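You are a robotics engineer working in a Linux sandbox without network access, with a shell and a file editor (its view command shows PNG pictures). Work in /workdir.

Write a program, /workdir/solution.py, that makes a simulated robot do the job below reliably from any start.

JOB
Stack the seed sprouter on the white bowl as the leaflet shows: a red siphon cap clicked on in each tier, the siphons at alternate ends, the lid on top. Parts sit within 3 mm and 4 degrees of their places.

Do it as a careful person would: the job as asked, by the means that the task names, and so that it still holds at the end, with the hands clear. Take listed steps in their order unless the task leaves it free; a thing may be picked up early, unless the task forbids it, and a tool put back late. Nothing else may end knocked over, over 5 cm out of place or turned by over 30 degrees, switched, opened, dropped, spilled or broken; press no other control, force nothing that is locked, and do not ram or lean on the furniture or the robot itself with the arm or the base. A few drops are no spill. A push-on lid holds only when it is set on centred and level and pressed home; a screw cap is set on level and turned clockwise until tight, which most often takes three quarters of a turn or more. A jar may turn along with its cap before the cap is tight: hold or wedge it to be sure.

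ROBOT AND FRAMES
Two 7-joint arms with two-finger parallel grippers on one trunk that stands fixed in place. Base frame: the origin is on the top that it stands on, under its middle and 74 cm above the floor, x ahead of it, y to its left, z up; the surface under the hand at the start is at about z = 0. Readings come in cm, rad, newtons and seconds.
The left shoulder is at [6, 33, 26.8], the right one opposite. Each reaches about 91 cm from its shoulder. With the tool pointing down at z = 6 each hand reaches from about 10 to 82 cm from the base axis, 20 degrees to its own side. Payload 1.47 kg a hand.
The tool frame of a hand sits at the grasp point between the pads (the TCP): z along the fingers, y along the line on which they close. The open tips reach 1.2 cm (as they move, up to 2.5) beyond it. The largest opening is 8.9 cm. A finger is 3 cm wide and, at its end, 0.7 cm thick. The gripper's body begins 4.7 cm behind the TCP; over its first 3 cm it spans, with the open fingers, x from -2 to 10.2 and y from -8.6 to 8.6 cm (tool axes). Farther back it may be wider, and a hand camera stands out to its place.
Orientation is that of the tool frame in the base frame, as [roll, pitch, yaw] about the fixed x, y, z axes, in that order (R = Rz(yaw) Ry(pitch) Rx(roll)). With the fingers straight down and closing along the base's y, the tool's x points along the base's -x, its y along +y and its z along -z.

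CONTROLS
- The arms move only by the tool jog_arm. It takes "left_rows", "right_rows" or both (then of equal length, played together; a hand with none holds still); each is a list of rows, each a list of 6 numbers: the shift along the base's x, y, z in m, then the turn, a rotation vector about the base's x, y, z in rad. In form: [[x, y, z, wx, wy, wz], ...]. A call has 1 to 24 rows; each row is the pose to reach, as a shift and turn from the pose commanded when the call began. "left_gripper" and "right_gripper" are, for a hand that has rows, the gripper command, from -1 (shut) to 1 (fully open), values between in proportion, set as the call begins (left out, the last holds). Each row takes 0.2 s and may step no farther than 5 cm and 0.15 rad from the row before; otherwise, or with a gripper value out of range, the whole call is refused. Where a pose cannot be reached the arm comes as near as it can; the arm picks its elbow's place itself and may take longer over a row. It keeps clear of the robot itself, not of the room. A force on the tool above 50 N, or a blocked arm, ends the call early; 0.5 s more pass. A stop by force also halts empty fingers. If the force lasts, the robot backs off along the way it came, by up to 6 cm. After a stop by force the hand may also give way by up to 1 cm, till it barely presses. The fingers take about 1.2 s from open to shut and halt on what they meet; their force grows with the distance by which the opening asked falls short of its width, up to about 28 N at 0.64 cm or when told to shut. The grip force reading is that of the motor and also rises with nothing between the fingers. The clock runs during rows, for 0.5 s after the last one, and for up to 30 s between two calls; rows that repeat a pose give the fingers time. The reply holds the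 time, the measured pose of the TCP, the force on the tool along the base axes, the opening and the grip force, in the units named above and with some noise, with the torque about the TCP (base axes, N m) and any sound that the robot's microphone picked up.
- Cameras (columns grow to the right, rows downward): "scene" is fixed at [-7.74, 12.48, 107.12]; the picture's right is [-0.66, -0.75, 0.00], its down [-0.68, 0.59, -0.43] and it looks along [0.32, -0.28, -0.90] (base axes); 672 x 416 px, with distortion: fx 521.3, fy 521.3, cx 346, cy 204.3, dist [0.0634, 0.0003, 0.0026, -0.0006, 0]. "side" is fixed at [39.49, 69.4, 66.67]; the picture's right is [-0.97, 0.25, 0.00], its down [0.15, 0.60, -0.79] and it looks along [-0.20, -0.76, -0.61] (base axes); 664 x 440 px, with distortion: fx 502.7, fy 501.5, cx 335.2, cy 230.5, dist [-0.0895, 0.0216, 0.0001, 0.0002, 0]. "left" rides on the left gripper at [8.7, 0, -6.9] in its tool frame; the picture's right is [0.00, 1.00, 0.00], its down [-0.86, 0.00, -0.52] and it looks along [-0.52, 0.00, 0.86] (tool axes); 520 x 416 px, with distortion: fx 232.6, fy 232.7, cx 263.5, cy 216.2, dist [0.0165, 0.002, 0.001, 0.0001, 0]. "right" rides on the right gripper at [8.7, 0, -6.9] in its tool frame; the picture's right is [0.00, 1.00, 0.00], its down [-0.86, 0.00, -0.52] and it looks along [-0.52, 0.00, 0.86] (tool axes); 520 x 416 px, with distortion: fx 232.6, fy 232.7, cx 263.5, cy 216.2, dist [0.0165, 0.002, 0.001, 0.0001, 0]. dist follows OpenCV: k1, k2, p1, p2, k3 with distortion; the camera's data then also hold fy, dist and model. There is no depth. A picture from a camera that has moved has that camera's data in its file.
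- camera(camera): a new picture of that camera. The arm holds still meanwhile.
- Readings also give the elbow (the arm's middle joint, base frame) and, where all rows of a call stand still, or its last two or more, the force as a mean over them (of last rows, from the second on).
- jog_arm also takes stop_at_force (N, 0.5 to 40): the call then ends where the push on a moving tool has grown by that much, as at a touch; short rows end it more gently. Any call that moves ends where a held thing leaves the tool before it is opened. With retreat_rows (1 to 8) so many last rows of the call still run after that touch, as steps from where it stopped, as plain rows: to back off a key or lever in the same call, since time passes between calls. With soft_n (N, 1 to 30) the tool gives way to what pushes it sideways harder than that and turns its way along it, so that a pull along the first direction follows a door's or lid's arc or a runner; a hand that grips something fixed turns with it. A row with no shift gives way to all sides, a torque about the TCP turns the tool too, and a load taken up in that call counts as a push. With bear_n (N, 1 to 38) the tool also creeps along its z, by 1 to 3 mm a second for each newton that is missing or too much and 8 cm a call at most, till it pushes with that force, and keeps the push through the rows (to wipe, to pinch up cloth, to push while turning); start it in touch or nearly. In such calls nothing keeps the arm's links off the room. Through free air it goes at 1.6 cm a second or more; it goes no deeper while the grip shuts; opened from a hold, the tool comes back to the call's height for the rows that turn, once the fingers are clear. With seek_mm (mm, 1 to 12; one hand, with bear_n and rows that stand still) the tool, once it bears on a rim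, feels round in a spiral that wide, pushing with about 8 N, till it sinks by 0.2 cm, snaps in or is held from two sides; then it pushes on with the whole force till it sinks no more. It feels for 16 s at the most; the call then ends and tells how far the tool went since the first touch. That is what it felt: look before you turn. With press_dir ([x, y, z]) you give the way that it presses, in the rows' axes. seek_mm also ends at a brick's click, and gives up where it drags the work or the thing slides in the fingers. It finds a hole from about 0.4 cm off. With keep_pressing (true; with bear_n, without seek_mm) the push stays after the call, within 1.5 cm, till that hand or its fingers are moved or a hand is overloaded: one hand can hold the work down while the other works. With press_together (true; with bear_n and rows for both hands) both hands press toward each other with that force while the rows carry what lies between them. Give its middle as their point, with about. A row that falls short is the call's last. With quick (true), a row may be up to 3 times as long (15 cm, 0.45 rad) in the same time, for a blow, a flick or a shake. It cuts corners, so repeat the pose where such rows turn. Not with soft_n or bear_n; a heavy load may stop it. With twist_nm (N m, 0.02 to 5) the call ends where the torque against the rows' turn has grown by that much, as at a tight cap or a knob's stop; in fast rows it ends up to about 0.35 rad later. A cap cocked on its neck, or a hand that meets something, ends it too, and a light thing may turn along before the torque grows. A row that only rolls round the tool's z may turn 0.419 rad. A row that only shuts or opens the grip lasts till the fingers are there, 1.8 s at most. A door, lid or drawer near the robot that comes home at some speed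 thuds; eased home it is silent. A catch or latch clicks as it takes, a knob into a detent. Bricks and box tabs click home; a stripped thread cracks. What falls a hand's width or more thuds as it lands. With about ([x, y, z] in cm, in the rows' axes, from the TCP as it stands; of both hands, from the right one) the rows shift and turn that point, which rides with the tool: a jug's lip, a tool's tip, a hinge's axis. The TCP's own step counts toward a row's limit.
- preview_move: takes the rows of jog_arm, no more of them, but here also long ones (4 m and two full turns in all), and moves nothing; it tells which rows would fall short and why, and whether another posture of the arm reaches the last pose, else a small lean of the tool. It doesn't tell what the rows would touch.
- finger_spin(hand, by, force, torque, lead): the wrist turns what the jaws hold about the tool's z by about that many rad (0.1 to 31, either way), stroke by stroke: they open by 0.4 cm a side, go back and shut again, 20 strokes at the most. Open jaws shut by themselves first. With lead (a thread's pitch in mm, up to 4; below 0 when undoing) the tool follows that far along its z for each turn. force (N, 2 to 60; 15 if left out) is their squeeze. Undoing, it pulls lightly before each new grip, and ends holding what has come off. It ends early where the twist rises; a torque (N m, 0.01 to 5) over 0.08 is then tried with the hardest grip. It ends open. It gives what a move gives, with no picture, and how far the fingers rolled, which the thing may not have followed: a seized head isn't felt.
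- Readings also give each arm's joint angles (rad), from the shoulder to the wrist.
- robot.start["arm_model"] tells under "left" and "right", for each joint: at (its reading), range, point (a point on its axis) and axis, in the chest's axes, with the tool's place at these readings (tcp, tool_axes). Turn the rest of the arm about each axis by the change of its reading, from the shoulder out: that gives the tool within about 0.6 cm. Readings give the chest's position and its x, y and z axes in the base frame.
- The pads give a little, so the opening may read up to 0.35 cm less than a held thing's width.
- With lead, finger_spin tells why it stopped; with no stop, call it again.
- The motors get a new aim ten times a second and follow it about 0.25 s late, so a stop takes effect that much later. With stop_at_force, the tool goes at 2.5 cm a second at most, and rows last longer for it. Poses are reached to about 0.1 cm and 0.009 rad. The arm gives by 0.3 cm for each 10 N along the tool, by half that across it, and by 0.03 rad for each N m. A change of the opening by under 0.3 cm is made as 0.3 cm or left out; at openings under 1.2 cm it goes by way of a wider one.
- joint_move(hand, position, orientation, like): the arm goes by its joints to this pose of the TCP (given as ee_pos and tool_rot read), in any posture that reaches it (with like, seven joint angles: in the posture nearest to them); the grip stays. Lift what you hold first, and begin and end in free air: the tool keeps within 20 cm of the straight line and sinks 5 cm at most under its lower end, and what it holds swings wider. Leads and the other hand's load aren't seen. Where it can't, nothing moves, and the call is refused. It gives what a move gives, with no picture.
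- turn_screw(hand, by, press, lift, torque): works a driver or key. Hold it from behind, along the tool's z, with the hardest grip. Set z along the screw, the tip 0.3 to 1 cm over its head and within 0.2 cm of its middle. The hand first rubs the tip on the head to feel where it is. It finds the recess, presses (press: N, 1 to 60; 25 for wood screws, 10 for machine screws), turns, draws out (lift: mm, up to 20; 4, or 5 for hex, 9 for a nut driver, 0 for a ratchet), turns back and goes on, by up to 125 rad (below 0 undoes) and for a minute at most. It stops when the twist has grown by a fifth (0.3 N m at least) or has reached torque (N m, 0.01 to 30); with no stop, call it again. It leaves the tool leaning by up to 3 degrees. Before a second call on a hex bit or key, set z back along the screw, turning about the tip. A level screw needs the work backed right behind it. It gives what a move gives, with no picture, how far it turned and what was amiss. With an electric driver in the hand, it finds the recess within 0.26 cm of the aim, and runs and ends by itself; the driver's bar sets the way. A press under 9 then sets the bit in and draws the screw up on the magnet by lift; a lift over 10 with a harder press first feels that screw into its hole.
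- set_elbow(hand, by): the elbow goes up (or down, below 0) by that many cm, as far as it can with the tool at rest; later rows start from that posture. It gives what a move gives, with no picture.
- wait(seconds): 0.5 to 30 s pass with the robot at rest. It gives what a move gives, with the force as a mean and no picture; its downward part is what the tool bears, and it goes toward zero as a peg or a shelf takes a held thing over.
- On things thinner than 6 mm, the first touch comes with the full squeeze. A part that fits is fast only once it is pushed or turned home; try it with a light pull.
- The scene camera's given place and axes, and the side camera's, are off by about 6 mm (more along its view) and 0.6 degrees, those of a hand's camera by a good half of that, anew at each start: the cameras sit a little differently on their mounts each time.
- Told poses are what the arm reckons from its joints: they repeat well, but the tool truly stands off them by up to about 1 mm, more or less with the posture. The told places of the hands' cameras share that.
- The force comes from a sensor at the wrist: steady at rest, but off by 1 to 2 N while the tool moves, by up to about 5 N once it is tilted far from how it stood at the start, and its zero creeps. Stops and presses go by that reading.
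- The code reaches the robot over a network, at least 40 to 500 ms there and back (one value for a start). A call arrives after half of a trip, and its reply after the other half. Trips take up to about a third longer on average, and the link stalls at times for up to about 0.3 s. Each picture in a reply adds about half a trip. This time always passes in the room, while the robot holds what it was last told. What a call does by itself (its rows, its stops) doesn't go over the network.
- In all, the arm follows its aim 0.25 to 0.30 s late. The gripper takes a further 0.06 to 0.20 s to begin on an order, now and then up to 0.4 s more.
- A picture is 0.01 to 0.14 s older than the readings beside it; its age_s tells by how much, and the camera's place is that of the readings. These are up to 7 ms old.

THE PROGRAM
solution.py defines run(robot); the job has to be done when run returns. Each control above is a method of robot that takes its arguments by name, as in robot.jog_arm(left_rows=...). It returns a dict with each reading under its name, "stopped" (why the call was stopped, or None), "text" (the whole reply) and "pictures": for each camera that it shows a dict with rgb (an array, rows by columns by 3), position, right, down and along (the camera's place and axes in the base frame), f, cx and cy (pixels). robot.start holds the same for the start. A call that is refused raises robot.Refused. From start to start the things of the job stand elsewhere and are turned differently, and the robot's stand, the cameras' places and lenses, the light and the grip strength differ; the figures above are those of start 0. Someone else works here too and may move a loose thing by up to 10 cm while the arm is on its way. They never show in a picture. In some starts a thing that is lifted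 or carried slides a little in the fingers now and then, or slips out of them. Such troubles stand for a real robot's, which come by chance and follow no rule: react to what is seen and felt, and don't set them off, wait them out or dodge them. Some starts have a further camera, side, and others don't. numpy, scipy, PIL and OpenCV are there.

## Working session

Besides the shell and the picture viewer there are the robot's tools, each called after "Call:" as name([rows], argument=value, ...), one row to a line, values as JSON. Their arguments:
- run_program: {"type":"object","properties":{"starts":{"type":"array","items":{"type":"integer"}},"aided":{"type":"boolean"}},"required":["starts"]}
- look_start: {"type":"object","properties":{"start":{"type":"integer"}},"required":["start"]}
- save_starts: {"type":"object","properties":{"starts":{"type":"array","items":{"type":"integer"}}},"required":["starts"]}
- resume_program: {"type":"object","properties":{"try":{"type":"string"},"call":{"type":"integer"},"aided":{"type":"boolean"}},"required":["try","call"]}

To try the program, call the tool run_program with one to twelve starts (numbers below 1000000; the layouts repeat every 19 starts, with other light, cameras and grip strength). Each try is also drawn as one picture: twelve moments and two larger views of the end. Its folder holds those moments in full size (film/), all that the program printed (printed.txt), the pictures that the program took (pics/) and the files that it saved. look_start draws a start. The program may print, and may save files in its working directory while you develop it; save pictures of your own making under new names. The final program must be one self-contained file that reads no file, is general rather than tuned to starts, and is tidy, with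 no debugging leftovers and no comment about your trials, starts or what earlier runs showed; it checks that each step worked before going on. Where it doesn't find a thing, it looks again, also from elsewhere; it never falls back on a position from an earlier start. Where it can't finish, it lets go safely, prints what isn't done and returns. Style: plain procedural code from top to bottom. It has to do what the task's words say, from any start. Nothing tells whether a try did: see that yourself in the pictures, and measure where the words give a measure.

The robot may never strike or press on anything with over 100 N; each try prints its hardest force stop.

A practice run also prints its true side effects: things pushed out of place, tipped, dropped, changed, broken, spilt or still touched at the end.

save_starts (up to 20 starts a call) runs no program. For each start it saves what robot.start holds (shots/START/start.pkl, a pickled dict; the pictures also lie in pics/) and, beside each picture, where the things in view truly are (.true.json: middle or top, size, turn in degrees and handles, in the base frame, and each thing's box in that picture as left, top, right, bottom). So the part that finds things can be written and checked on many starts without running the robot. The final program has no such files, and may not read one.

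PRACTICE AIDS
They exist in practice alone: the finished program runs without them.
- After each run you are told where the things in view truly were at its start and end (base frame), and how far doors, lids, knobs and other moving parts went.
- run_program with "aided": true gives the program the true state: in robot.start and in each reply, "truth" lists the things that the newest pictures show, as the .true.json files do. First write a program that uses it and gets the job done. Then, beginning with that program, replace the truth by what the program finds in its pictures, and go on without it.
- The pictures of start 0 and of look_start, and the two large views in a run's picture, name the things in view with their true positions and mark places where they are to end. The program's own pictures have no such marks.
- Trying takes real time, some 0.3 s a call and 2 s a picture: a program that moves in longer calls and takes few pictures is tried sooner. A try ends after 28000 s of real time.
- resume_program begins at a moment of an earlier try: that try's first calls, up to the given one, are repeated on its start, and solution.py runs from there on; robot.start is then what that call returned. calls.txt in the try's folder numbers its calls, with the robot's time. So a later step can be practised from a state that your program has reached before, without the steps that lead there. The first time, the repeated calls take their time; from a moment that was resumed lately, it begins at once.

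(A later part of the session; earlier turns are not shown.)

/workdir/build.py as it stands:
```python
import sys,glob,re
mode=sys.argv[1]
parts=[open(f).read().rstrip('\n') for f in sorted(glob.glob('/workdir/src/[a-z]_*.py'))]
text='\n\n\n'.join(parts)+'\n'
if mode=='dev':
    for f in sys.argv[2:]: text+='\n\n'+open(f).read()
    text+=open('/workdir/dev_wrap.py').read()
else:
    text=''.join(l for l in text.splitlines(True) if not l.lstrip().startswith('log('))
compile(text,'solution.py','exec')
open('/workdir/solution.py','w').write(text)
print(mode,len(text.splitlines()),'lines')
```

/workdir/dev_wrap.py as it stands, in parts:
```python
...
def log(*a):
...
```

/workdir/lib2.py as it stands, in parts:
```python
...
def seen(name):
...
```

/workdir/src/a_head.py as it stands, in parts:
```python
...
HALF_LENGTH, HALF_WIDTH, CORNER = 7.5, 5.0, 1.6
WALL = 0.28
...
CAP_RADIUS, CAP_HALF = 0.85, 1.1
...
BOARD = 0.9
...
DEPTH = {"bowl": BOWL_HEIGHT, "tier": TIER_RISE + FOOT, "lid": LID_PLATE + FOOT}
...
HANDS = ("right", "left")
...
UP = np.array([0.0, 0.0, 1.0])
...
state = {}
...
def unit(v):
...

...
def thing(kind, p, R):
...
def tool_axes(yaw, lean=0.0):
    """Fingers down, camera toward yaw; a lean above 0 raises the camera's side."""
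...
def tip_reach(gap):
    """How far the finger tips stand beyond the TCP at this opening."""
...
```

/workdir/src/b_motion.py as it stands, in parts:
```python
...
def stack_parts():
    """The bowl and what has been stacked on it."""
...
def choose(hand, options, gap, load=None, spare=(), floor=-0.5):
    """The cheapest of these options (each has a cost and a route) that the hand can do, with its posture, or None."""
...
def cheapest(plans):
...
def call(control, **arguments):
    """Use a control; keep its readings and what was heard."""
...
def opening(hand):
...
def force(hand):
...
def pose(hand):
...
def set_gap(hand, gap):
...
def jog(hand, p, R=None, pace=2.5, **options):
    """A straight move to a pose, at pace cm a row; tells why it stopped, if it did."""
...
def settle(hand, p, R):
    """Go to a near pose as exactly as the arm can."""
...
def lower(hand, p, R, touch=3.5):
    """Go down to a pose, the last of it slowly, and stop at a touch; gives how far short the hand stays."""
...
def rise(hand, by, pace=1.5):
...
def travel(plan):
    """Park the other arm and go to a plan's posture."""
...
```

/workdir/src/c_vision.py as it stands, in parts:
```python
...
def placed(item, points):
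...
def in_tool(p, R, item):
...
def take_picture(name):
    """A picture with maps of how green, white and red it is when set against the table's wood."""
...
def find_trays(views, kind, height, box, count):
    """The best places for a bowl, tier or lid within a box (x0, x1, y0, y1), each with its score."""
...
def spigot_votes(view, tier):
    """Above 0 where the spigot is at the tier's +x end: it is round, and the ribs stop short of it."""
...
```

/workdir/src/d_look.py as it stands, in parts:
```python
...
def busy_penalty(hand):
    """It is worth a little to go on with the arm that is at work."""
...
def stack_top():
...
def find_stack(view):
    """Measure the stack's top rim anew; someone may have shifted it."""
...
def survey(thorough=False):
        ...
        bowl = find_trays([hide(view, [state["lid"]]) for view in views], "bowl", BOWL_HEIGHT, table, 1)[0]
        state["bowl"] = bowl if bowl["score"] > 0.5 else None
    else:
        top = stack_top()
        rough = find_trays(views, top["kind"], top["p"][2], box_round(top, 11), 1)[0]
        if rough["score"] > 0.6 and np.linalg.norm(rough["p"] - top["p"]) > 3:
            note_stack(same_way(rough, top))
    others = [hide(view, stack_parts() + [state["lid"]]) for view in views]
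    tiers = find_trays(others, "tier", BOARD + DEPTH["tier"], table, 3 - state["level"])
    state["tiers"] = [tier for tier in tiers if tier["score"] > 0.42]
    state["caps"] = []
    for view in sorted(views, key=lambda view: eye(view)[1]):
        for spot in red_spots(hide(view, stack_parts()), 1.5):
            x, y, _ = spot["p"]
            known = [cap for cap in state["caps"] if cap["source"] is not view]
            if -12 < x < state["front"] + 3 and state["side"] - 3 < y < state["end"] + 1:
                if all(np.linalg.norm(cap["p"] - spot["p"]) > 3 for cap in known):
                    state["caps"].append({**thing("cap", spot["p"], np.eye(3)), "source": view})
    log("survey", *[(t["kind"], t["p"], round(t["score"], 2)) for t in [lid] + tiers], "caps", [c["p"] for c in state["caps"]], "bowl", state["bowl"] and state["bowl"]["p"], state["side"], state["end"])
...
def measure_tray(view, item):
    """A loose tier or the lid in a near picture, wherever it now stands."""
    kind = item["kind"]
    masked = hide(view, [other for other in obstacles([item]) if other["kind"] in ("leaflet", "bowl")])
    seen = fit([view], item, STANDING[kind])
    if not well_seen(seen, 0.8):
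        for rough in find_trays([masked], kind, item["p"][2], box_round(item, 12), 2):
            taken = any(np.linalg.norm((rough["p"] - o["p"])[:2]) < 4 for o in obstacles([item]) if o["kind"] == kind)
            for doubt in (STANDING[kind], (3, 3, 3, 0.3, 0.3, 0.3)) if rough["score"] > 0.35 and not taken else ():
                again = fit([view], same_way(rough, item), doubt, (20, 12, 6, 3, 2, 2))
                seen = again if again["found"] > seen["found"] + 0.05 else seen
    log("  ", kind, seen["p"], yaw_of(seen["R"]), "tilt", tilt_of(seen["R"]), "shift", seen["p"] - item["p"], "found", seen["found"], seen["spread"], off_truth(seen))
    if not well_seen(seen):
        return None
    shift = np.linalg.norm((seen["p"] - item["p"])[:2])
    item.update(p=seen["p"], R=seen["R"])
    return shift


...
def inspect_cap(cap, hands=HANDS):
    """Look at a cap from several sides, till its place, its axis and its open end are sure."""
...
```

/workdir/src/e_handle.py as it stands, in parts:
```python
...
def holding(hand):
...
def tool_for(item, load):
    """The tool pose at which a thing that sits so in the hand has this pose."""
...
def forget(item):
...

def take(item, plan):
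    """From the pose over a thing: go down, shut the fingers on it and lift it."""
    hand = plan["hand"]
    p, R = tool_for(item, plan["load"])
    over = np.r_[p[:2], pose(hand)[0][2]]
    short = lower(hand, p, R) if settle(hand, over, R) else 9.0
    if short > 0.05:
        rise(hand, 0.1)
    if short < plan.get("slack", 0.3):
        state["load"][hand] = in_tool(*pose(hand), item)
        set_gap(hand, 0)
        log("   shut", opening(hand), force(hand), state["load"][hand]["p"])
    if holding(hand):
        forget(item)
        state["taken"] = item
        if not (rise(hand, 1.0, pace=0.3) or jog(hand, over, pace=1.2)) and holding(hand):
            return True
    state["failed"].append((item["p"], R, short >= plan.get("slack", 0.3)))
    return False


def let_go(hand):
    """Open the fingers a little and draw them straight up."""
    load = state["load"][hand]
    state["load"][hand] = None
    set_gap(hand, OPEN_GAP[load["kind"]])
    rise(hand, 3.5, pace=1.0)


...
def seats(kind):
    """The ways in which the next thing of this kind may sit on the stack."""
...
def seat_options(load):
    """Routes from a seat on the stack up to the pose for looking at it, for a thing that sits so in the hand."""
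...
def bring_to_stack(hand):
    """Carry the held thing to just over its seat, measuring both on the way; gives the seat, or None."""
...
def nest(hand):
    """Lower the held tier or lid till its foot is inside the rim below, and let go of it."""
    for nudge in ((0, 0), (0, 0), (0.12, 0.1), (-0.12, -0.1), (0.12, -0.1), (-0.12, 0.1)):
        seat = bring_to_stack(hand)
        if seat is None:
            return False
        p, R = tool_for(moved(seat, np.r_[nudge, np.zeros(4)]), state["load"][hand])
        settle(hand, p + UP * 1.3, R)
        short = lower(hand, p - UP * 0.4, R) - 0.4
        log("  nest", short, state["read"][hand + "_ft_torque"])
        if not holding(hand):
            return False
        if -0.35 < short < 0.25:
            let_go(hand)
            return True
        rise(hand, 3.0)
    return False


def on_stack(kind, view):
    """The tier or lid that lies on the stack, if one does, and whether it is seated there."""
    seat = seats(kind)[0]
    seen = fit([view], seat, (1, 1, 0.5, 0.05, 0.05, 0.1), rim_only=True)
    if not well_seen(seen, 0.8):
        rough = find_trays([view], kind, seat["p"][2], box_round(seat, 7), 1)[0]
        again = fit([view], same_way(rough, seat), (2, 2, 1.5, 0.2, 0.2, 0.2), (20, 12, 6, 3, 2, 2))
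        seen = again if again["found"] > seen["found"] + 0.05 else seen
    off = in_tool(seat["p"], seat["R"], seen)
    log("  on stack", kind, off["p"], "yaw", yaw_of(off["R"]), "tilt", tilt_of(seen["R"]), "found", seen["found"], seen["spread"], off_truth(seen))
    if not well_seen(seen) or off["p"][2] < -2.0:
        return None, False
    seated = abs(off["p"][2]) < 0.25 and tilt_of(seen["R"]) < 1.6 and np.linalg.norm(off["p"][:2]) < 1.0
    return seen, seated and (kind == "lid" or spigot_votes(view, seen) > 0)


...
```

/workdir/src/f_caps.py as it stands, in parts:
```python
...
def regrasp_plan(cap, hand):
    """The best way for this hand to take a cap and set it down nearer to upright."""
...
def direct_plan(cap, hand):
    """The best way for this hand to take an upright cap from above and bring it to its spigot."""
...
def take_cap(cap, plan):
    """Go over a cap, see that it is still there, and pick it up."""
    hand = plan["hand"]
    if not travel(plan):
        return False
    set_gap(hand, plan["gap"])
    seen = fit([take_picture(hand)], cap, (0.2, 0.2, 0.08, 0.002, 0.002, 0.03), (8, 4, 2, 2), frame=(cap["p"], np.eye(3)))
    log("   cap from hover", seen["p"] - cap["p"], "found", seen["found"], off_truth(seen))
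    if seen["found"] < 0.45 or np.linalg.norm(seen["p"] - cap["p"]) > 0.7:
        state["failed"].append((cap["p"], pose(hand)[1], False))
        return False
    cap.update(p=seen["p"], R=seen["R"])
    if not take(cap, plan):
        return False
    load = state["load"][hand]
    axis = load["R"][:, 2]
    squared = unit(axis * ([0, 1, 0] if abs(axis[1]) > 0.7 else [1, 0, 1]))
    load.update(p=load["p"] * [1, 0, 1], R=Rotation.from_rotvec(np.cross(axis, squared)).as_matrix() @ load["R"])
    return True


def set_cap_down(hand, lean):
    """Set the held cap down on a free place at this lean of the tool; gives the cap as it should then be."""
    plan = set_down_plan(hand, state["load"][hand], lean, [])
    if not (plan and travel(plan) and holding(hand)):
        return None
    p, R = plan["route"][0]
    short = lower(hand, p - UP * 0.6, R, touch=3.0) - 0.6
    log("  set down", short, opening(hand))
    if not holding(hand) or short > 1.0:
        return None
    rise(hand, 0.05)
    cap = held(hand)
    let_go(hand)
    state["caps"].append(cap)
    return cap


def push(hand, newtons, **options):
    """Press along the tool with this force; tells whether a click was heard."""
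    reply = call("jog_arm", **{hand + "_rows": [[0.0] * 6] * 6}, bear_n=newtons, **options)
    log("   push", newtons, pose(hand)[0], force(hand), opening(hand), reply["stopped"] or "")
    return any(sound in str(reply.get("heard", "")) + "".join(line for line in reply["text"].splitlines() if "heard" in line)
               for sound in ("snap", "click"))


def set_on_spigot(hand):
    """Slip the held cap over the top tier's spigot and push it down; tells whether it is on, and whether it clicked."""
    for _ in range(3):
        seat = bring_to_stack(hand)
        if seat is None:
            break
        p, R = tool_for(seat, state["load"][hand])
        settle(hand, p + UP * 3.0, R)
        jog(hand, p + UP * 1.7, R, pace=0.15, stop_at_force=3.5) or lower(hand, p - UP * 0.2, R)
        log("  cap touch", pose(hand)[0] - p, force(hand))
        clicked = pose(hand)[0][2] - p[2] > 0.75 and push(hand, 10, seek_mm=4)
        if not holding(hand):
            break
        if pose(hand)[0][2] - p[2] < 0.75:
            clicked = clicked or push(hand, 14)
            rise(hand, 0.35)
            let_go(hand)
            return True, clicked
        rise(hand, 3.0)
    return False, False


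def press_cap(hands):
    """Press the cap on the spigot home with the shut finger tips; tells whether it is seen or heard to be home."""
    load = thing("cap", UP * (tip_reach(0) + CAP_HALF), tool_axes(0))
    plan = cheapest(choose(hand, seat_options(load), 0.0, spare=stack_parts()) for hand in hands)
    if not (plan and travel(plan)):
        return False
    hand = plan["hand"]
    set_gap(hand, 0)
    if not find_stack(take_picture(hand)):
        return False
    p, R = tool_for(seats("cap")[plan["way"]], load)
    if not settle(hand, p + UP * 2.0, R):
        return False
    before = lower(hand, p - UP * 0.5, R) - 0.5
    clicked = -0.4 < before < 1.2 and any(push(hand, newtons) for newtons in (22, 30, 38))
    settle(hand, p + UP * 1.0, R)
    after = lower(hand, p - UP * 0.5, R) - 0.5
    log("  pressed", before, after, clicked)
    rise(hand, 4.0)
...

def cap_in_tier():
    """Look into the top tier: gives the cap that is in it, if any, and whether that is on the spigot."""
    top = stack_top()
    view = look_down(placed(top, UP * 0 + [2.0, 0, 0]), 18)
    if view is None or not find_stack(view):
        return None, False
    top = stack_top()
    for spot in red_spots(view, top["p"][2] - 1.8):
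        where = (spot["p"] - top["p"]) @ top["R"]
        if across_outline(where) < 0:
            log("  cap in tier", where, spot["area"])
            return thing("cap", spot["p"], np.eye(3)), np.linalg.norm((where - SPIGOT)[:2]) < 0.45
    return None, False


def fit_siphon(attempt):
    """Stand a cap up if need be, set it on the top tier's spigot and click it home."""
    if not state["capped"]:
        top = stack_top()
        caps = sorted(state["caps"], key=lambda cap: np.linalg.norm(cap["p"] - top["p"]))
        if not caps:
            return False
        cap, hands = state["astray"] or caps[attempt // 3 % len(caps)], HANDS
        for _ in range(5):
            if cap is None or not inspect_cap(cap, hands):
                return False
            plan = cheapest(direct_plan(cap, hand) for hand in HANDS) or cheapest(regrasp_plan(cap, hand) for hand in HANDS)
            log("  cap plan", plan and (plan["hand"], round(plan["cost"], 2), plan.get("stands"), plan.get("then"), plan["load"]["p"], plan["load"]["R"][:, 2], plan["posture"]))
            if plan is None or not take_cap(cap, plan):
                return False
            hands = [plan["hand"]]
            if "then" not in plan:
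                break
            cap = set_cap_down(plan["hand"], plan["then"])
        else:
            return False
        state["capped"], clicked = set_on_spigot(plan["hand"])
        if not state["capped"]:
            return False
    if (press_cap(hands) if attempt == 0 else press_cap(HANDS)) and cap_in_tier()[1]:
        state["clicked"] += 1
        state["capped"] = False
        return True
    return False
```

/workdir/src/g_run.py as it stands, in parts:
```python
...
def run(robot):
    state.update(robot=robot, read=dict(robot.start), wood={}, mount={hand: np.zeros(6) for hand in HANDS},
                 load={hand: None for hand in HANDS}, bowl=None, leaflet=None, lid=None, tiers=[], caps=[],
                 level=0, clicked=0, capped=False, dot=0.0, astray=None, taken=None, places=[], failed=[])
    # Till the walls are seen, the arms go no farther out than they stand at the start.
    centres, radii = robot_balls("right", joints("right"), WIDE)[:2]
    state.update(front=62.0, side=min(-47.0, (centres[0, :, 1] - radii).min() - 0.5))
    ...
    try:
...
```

View /workdir/v/x.png

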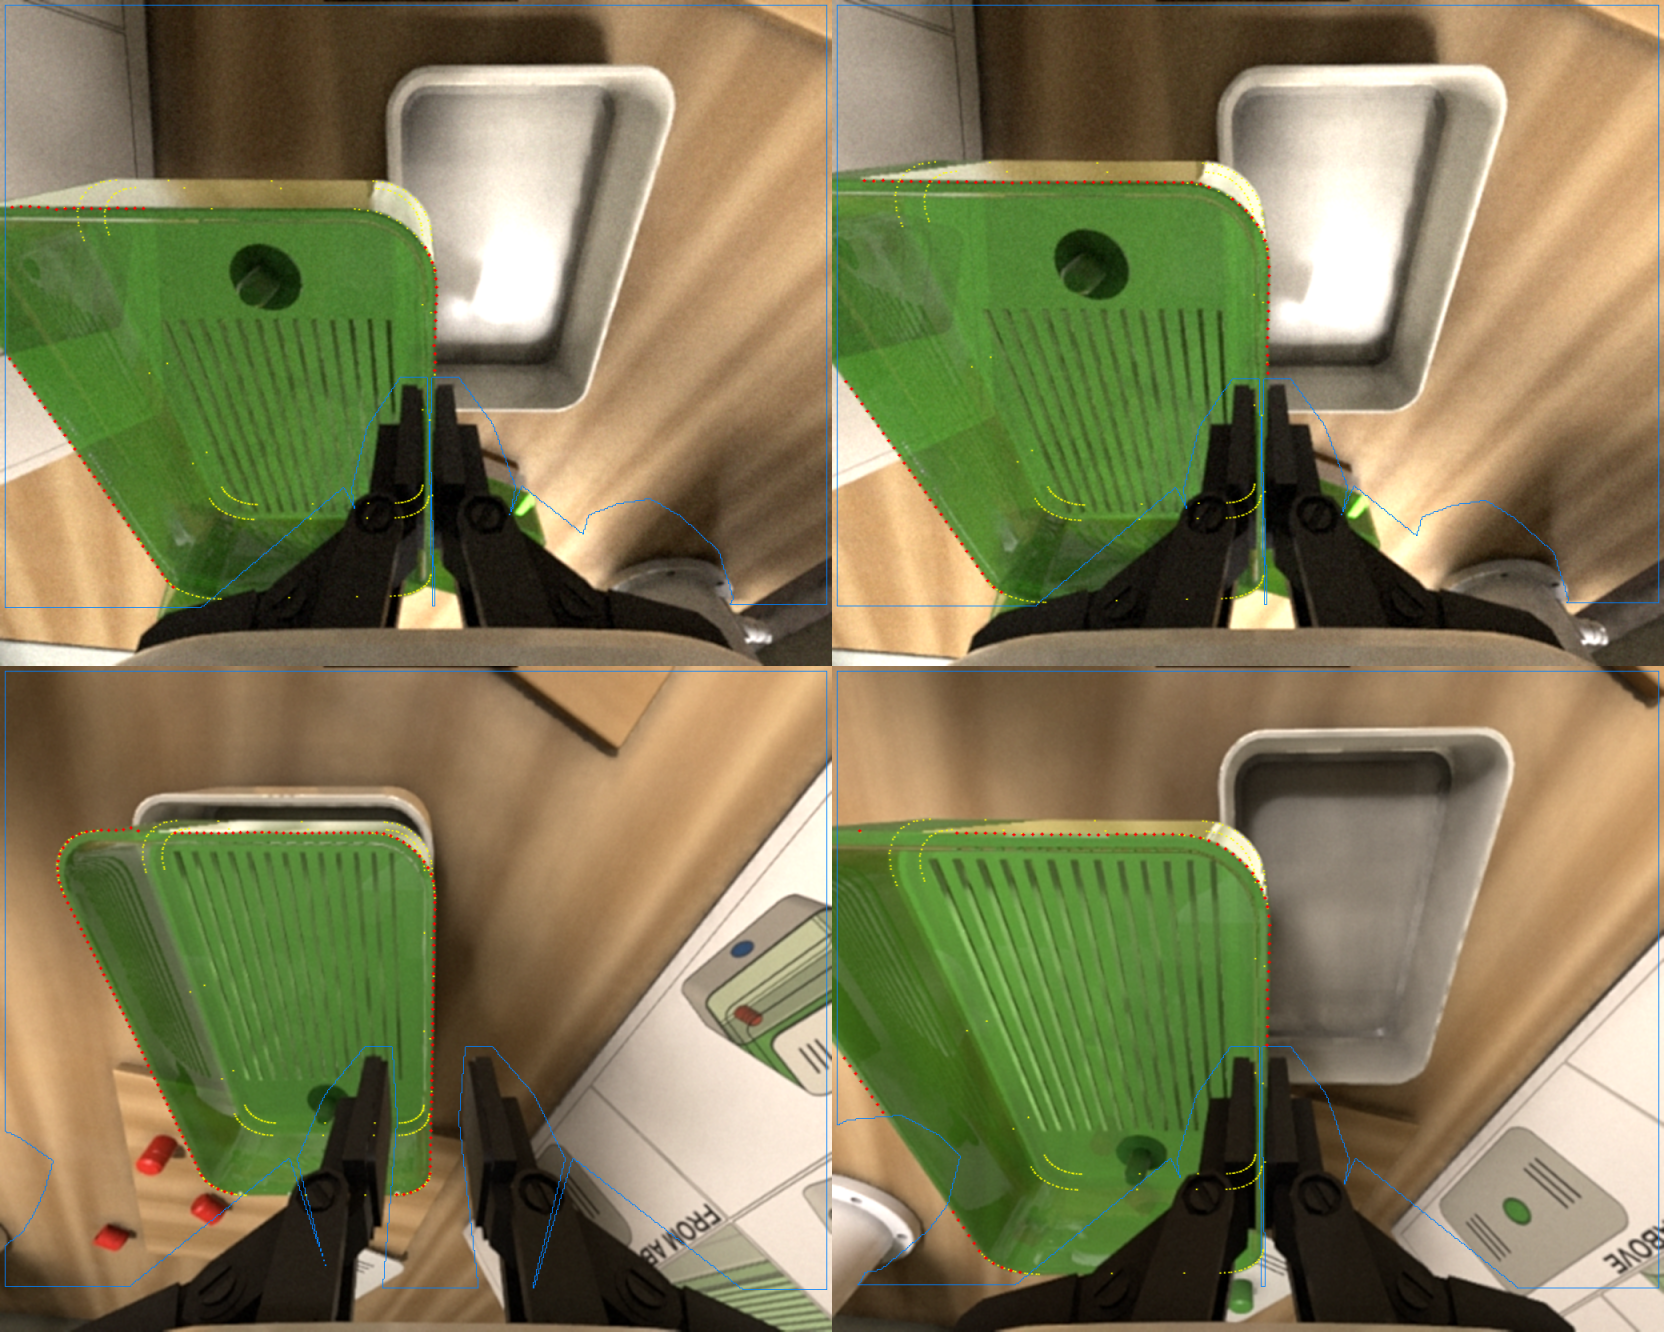

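```bash
cd /workdir && cat > dev_sub.py <<'E'
def sub(path,old,new):
    path='/workdir/src/'+path
    s=open(path).read()
    assert s.count(old)==1,(path,s.count(old),old)
    open(path,'w').write(s.replace(old,new))
def cut(path,start,end,new):
    path='/workdir/src/'+path
    s=open(path).read()
    assert s.count(start)==1,(path,s.count(start),start)
    a=s.index(start); b=s.index(end,a+1) if end else len(s)
    open(path,'w').write(s[:a]+new+s[b:])
E
python - <<'E'
from dev_sub import *
H='e_handle.py'; C='f_caps.py'; L='d_look.py'; G='g_run.py'
cut(H,'def take(item, plan):','def let_go','''def squared(load):
    """How a thing sits in the hand once the pads have drawn it to their middle and turned it flat to them."""
    R = load["R"]
    if load["kind"] == "tier":
        k = np.abs(R[1, :2]).argmax()
        normal = R[:, k] * np.sign(R[1, k])
        touched, twist = -np.sign(load["p"][1]) * normal * ([HALF_LENGTH, HALF_WIDTH][k] - WALL / 2), np.cross(normal, [0, 1, 0])
    else:
        touched = R[:, 2] * (load["kind"] == "lid")
        twist = np.cross(R[:, 2], unit(R[:, 2] * ([0, 1, 0] if abs(R[1, 2]) > 0.7 else [1, 0, 1])))
    rotation = Rotation.from_rotvec(twist).as_matrix()
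    return thing(load["kind"], (load["p"] + touched) * [1, 0, 1] - rotation @ touched, rotation @ R)


def take(item, plan):
    """From the pose over a thing: go down, shut the fingers on it and lift it."""
    hand = plan["hand"]
    p, R = tool_for(item, plan["load"])
    over = np.r_[p[:2], pose(hand)[0][2]]
    short = lower(hand, p, R) if settle(hand, over, R) else 9.0
    blocked = short > plan.get("slack", 0.3)
    if short > 0.08:
        rise(hand, 0.1)
    if not blocked:
        set_gap(hand, 0)
        state["load"][hand] = squared(in_tool(*pose(hand), item))
        log("   shut", opening(hand), force(hand), state["load"][hand]["p"])
    if holding(hand):
        forget(item)
        state["taken"] = item
        if not (rise(hand, 1.0, pace=0.3) or jog(hand, over, pace=1.2)) and holding(hand):
            return True
    else:
        state["failed"].append((item["p"], R, blocked))
    return False


def clicked():
    return "snap" in state["heard"] or "click" in state["heard"]


def press(hand, newtons):
    """Press down harder and harder, easing off any side load, till a click is heard or this force is reached."""
    zero = force(hand)
    for _ in range(16):
        push = force(hand) - zero
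        if clicked() or push[2] > newtons - 1:
            break
        shift = np.r_[np.clip(0.02 * push[:2], -0.15, 0.15), -np.clip(0.03 * (newtons - push[2]), 0.06, 0.2)]
        stopped = call("jog_arm", **{hand + "_rows": [np.r_[shift / 100, 0, 0, 0].tolist()] * 2})["stopped"]
        log("   press", pose(hand)[0], force(hand), state["heard"])
        if stopped:
            break


''')
sub(H,'''        seen = again if again["found"] > seen["found"] + 0.05 else seen
    log("   in hand"''','''        seen = again if again["found"] > max(seen["found"] + 0.1, 0.7) else seen
    log("   in hand"''')
sub(H,'''(kind == "lid" or spigot_votes(view, seen) > 0)''','''(kind == "lid" or spigot_votes(view, seen) > -1)''')
sub(H,'''if -0.35 < short < 0.25:''','''if -0.35 < short < 0.22:''')
cut(C,'''    if not take(cap, plan):
        return False
    load =''','def set_cap_down','''    return take(cap, plan)


''')
cut(C,'def push(hand','def cap_in_tier','''def set_on_spigot(hand):
    """Slip the held cap over the top tier's spigot and let go of it there."""
    state["heard"] = ""
    for _ in range(3):
        seat = bring_to_stack(hand)
        if seat is None:
            break
        p, R = tool_for(seat, state["load"][hand])
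        settle(hand, p + UP * 3.0, R)
        if not jog(hand, p + UP * 1.7, R, pace=0.15, stop_at_force=3.5):
            lower(hand, p - UP * 0.3, R)
        log("  cap touch", pose(hand)[0] - p, force(hand))
        if holding(hand) and pose(hand)[0][2] - p[2] > 0.6:
            call("jog_arm", **{hand + "_rows": [[0.0] * 6] * 4}, bear_n=10, seek_mm=4)
            log("  seek", pose(hand)[0] - p, force(hand))
        if not holding(hand):
            break
        if pose(hand)[0][2] - p[2] < 0.6:
            let_go(hand)
            return True
        rise(hand, 3.0)
    return False


def press_cap():
    """Press the cap on the spigot with the shut finger tips till it clicks home."""
    tips = thing("cap", UP * (tip_reach(0) + CAP_HALF), tool_axes(0))
    plan = cheapest(choose(hand, [{**option, "cost": option["cost"] + busy_penalty(hand)} for option in seat_options(tips)],
                           0.0, spare=stack_parts()) for hand in HANDS)
    if not (plan and travel(plan)):
        return
    hand = plan["hand"]
    set_gap(hand, 0)
    if find_stack(take_picture(hand)):
        p, R = tool_for(seats("cap")[plan["way"]], tips)
        if settle(hand, p + UP * 2.0, R) and 0.1 < lower(hand, p - UP * 0.5, R) < 1.7:
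            press(hand, 46)
        rise(hand, 5.0, pace=0.8)


''')
cut(C,'def fit_siphon',None,'''def bring_cap(cap):
    """Take a cap, set it down and take it again till it stands upright in the hand; then set it on the spigot."""
    hands = HANDS
    for _ in range(5):
        if cap is None or not inspect_cap(cap, hands):
            break
        plan = cheapest(direct_plan(cap, hand) for hand in HANDS) or cheapest(regrasp_plan(cap, hand) for hand in HANDS)
        log("  cap plan", plan and (plan["hand"], round(plan["cost"], 2), plan.get("stands"), plan.get("then"), plan["load"]["p"], plan["load"]["R"][:, 2], plan["posture"]))
        if plan is None or not take_cap(cap, plan):
            break
        if "then" not in plan:
            return set_on_spigot(plan["hand"])
        cap, hands = set_cap_down(plan["hand"], plan["then"]), [plan["hand"]]
    return False


def fit_siphon(attempt):
    """Set a cap on the top tier's spigot and click it home."""
    caps = sorted(state["caps"], key=lambda cap: np.linalg.norm(cap["p"] - stack_top()["p"]))
    if caps and not state["capped"]:
        state["capped"] = bring_cap(state["astray"] or caps[attempt // 3 % len(caps)])
    if state["capped"] and not clicked():
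        press_cap()
    if not (state["capped"] and cap_in_tier()[1] and clicked()):
        return False
    state.update(clicked=state["clicked"] + 1, capped=False, heard="")
    return True
''')
sub(C,'placed(top, UP * 0 + [2.0, 0, 0])','placed(top, np.array([2.0, 0, 0]))')
sub(G,'dot=0.0,','dot=0.0, heard="",')
sub(L,'''    tiers = find_trays(others, "tier", BOARD + DEPTH["tier"], table, 3 - state["level"])
    state["tiers"] = [tier for tier in tiers if tier["score"] > 0.42]
''','''    tiers = find_trays(others, "tier", BOARD + DEPTH["tier"], table, 5)
    known = [item for item in stack_parts() + [state["lid"]] if item is not None]
    state["tiers"] = [tier for tier in tiers if tier["score"] > 0.42
                      and all(np.linalg.norm((tier["p"] - item["p"])[:2]) > 6 for item in known)][:3 - state["level"]]
''')
E
python build.py dev
```

```text
dev 1822 lines
```

Call:
run_program(starts=[5], aided=true)

```text
start 5: the program ran to its end; ended at 842 s after 631 calls; force stops 0; side effects: none; picture: runs/014_start5/film.png
truly, at the start (base frame, cm): drip bowl middle [36.8, 4.9, 2.4], turned -73.0 degrees; sprouting tier middle [33.8, 25.0, 2.9], turned 169.0 degrees; sprouting tier middle [44.7, 39.6, 2.9], turned 170.0 degrees; sprouting tier middle [39.9, -12.8, 2.9], turned 0.0 degrees; sprouter lid middle [42.4, -30.6, 2.4], turned 69.0 degrees; siphon cap middle [27.7, -13.4, 2.0], turned -90.0 degrees; siphon cap middle [30.8, -20.3, 1.8], turned 79.0 degrees; siphon cap middle [22.1, -29.7, 0.8], turned 57.0 degrees; sprouter leaflet middle [63.2, 1.0, 13.3], turned -91.0 degrees; siphon board middle [36.9, -19.4, 0.5], turned -90.0 degrees; tray board middle [39.0, 30.6, 0.5], turned -100.0 degrees
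truly, at the end (base frame, cm): drip bowl middle [36.8, 4.9, 2.4], turned -73.0 degrees; sprouting tier middle [36.7, 4.7, 9.6], turned 107.0 degrees; sprouting tier middle [36.7, 4.8, 13.0], turned -72.0 degrees; sprouting tier middle [36.7, 4.8, 6.2], turned -73.0 degrees; sprouter lid middle [42.4, -30.6, 2.4], turned 69.0 degrees; siphon cap middle [38.1, 0.2, 6.1], turned -3.0 degrees; siphon cap middle [35.2, 9.3, 9.5], turned 14.0 degrees; siphon cap middle [22.1, -29.7, 0.8], turned 57.0 degrees; tray board middle [39.0, 30.6, 0.5], turned -100.0 degrees; siphon board middle [36.9, -19.4, 0.5], turned -90.0 degrees
.85 0.05 ERR [ 0.09  0.09 -0.02] yaw 0 tilt 90
[592 791s]    end 1 facing 0.41 ratio 0.85
[592 791s]    end 1 facing 0.49 ratio 0.73
[595 796s]    cap fits [(38, 0.55, 0.68, -0.09), (90, 0.9, 0.34, -0.64)]
[595 796s]    cap [ 22.18 -29.59   0.76] [ 0.83 -0.56  0.  ] found 0.9 0.04 ERR [ 0.08  0.11 -0.04] yaw 0 tilt 90
[595 796s]    end 1 facing 0.41 ratio 0.84
[595 796s]    end 1 facing 0.49 ratio 0.73
[596 796s] REFUSED right [ 0.18 -1.11  0.41  3.04  0.25  1.25 -1.29] [-0.11 -1.06 -0.02  3.03  0.06  1.36 -2.76]
[602 803s] survey ('lid', array([ 42.4, -30.7,   1.8]), 0.97) ('tier', array([ 42. , -30.7,   4.9]), 0.63) ('tier', array([36.8,  5.7,  4.9]), 0.51) ('tier', array([  6. , -32.3,   4.9]), 0.41) ('tier', array([ 7.2, 32.9,  4.9]), 0.37) ('tier', array([ 56.8, -14.7,   4.9]), 0.35) caps [array([ 22.38, -29.63,   1.5 ])] bowl [38.16 -0.55  4.62] -52.5 65.0
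[606 808s]    stack [36.77  4.85 14.82] -72.51 shift [-1.39  5.4  -0.01] found 0.93 0.03 tilt 0.08 ERR [ 0.07  0.05 -0.18] yaw -1 tilt 0
[606 808s] STEP fit_siphon 11 level 3
[612 817s]    cap fits [(25, 0.53, 0.64, 0.77), (90, 0.89, 0.38, -0.63)]
[612 817s]    cap [ 22.18 -29.61   0.71] [ 0.83 -0.56  0.  ] found 0.89 0.07 ERR [ 0.08  0.09 -0.09] yaw 0 tilt 90
[612 817s]    end 1 facing 0.41 ratio 0.88
[615 821s]    cap fits [(37, 0.64, 0.65, -0.5), (90, 0.9, 0.4, -0.7), (35, 0.65, 0.64, -0.46)]
[615 821s]    cap [ 22.18 -29.59   0.77] [ 0.83 -0.56  0.  ] found 0.9 0.05 ERR [ 0.08  0.11 -0.03] yaw 0 tilt 90
[615 821s]    end 1 facing 0.41 ratio 0.86
[615 821s]    end 1 facing 0.49 ratio 0.7
[618 826s]    cap fits [(41, 0.57, 0.71, -0.3), (90, 0.94, 0.31, -0.71)]
[618 826s]    cap [ 22.18 -29.58   0.77] [ 0.83 -0.56  0.  ] found 0.94 0.04 ERR [ 0.08  0.12 -0.03] yaw 0 tilt 90
[618 826s]    end 1 facing 0.41 ratio 0.86
[618 826s]    end 1 facing 0.49 ratio 0.7
[619 826s] REFUSED right [ 0.19 -1.11  0.41  3.04  0.25  1.25 -1.29] [-0.11 -1.06 -0.02  3.03  0.06  1.36 -2.76]
[625 832s] survey ('lid', array([ 42.4, -30.7,   1.8]), 0.97) ('tier', array([ 42. , -30.7,   4.9]), 0.62) ('tier', array([36.8,  6.1,  4.9]), 0.5) ('tier', array([  6. , -32.3,   4.9]), 0.41) ('tier', array([ 7.2, 32.5,  4.9]), 0.36) ('tier', array([ 56.4, -14.7,   4.9]), 0.35) caps [array([ 22.37, -29.63,   1.5 ])] bowl [38.17 -0.55  4.62] -52.5 65.0
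[629 838s]    stack [36.74  4.84 14.82] -72.53 shift [-1.43  5.38 -0.  ] found 0.93 0.03 tilt 0.05 ERR [ 0.04  0.03 -0.18] yaw -1 tilt 0
Not done: the cap of tier 3, the lid.
cpu 36.7
```

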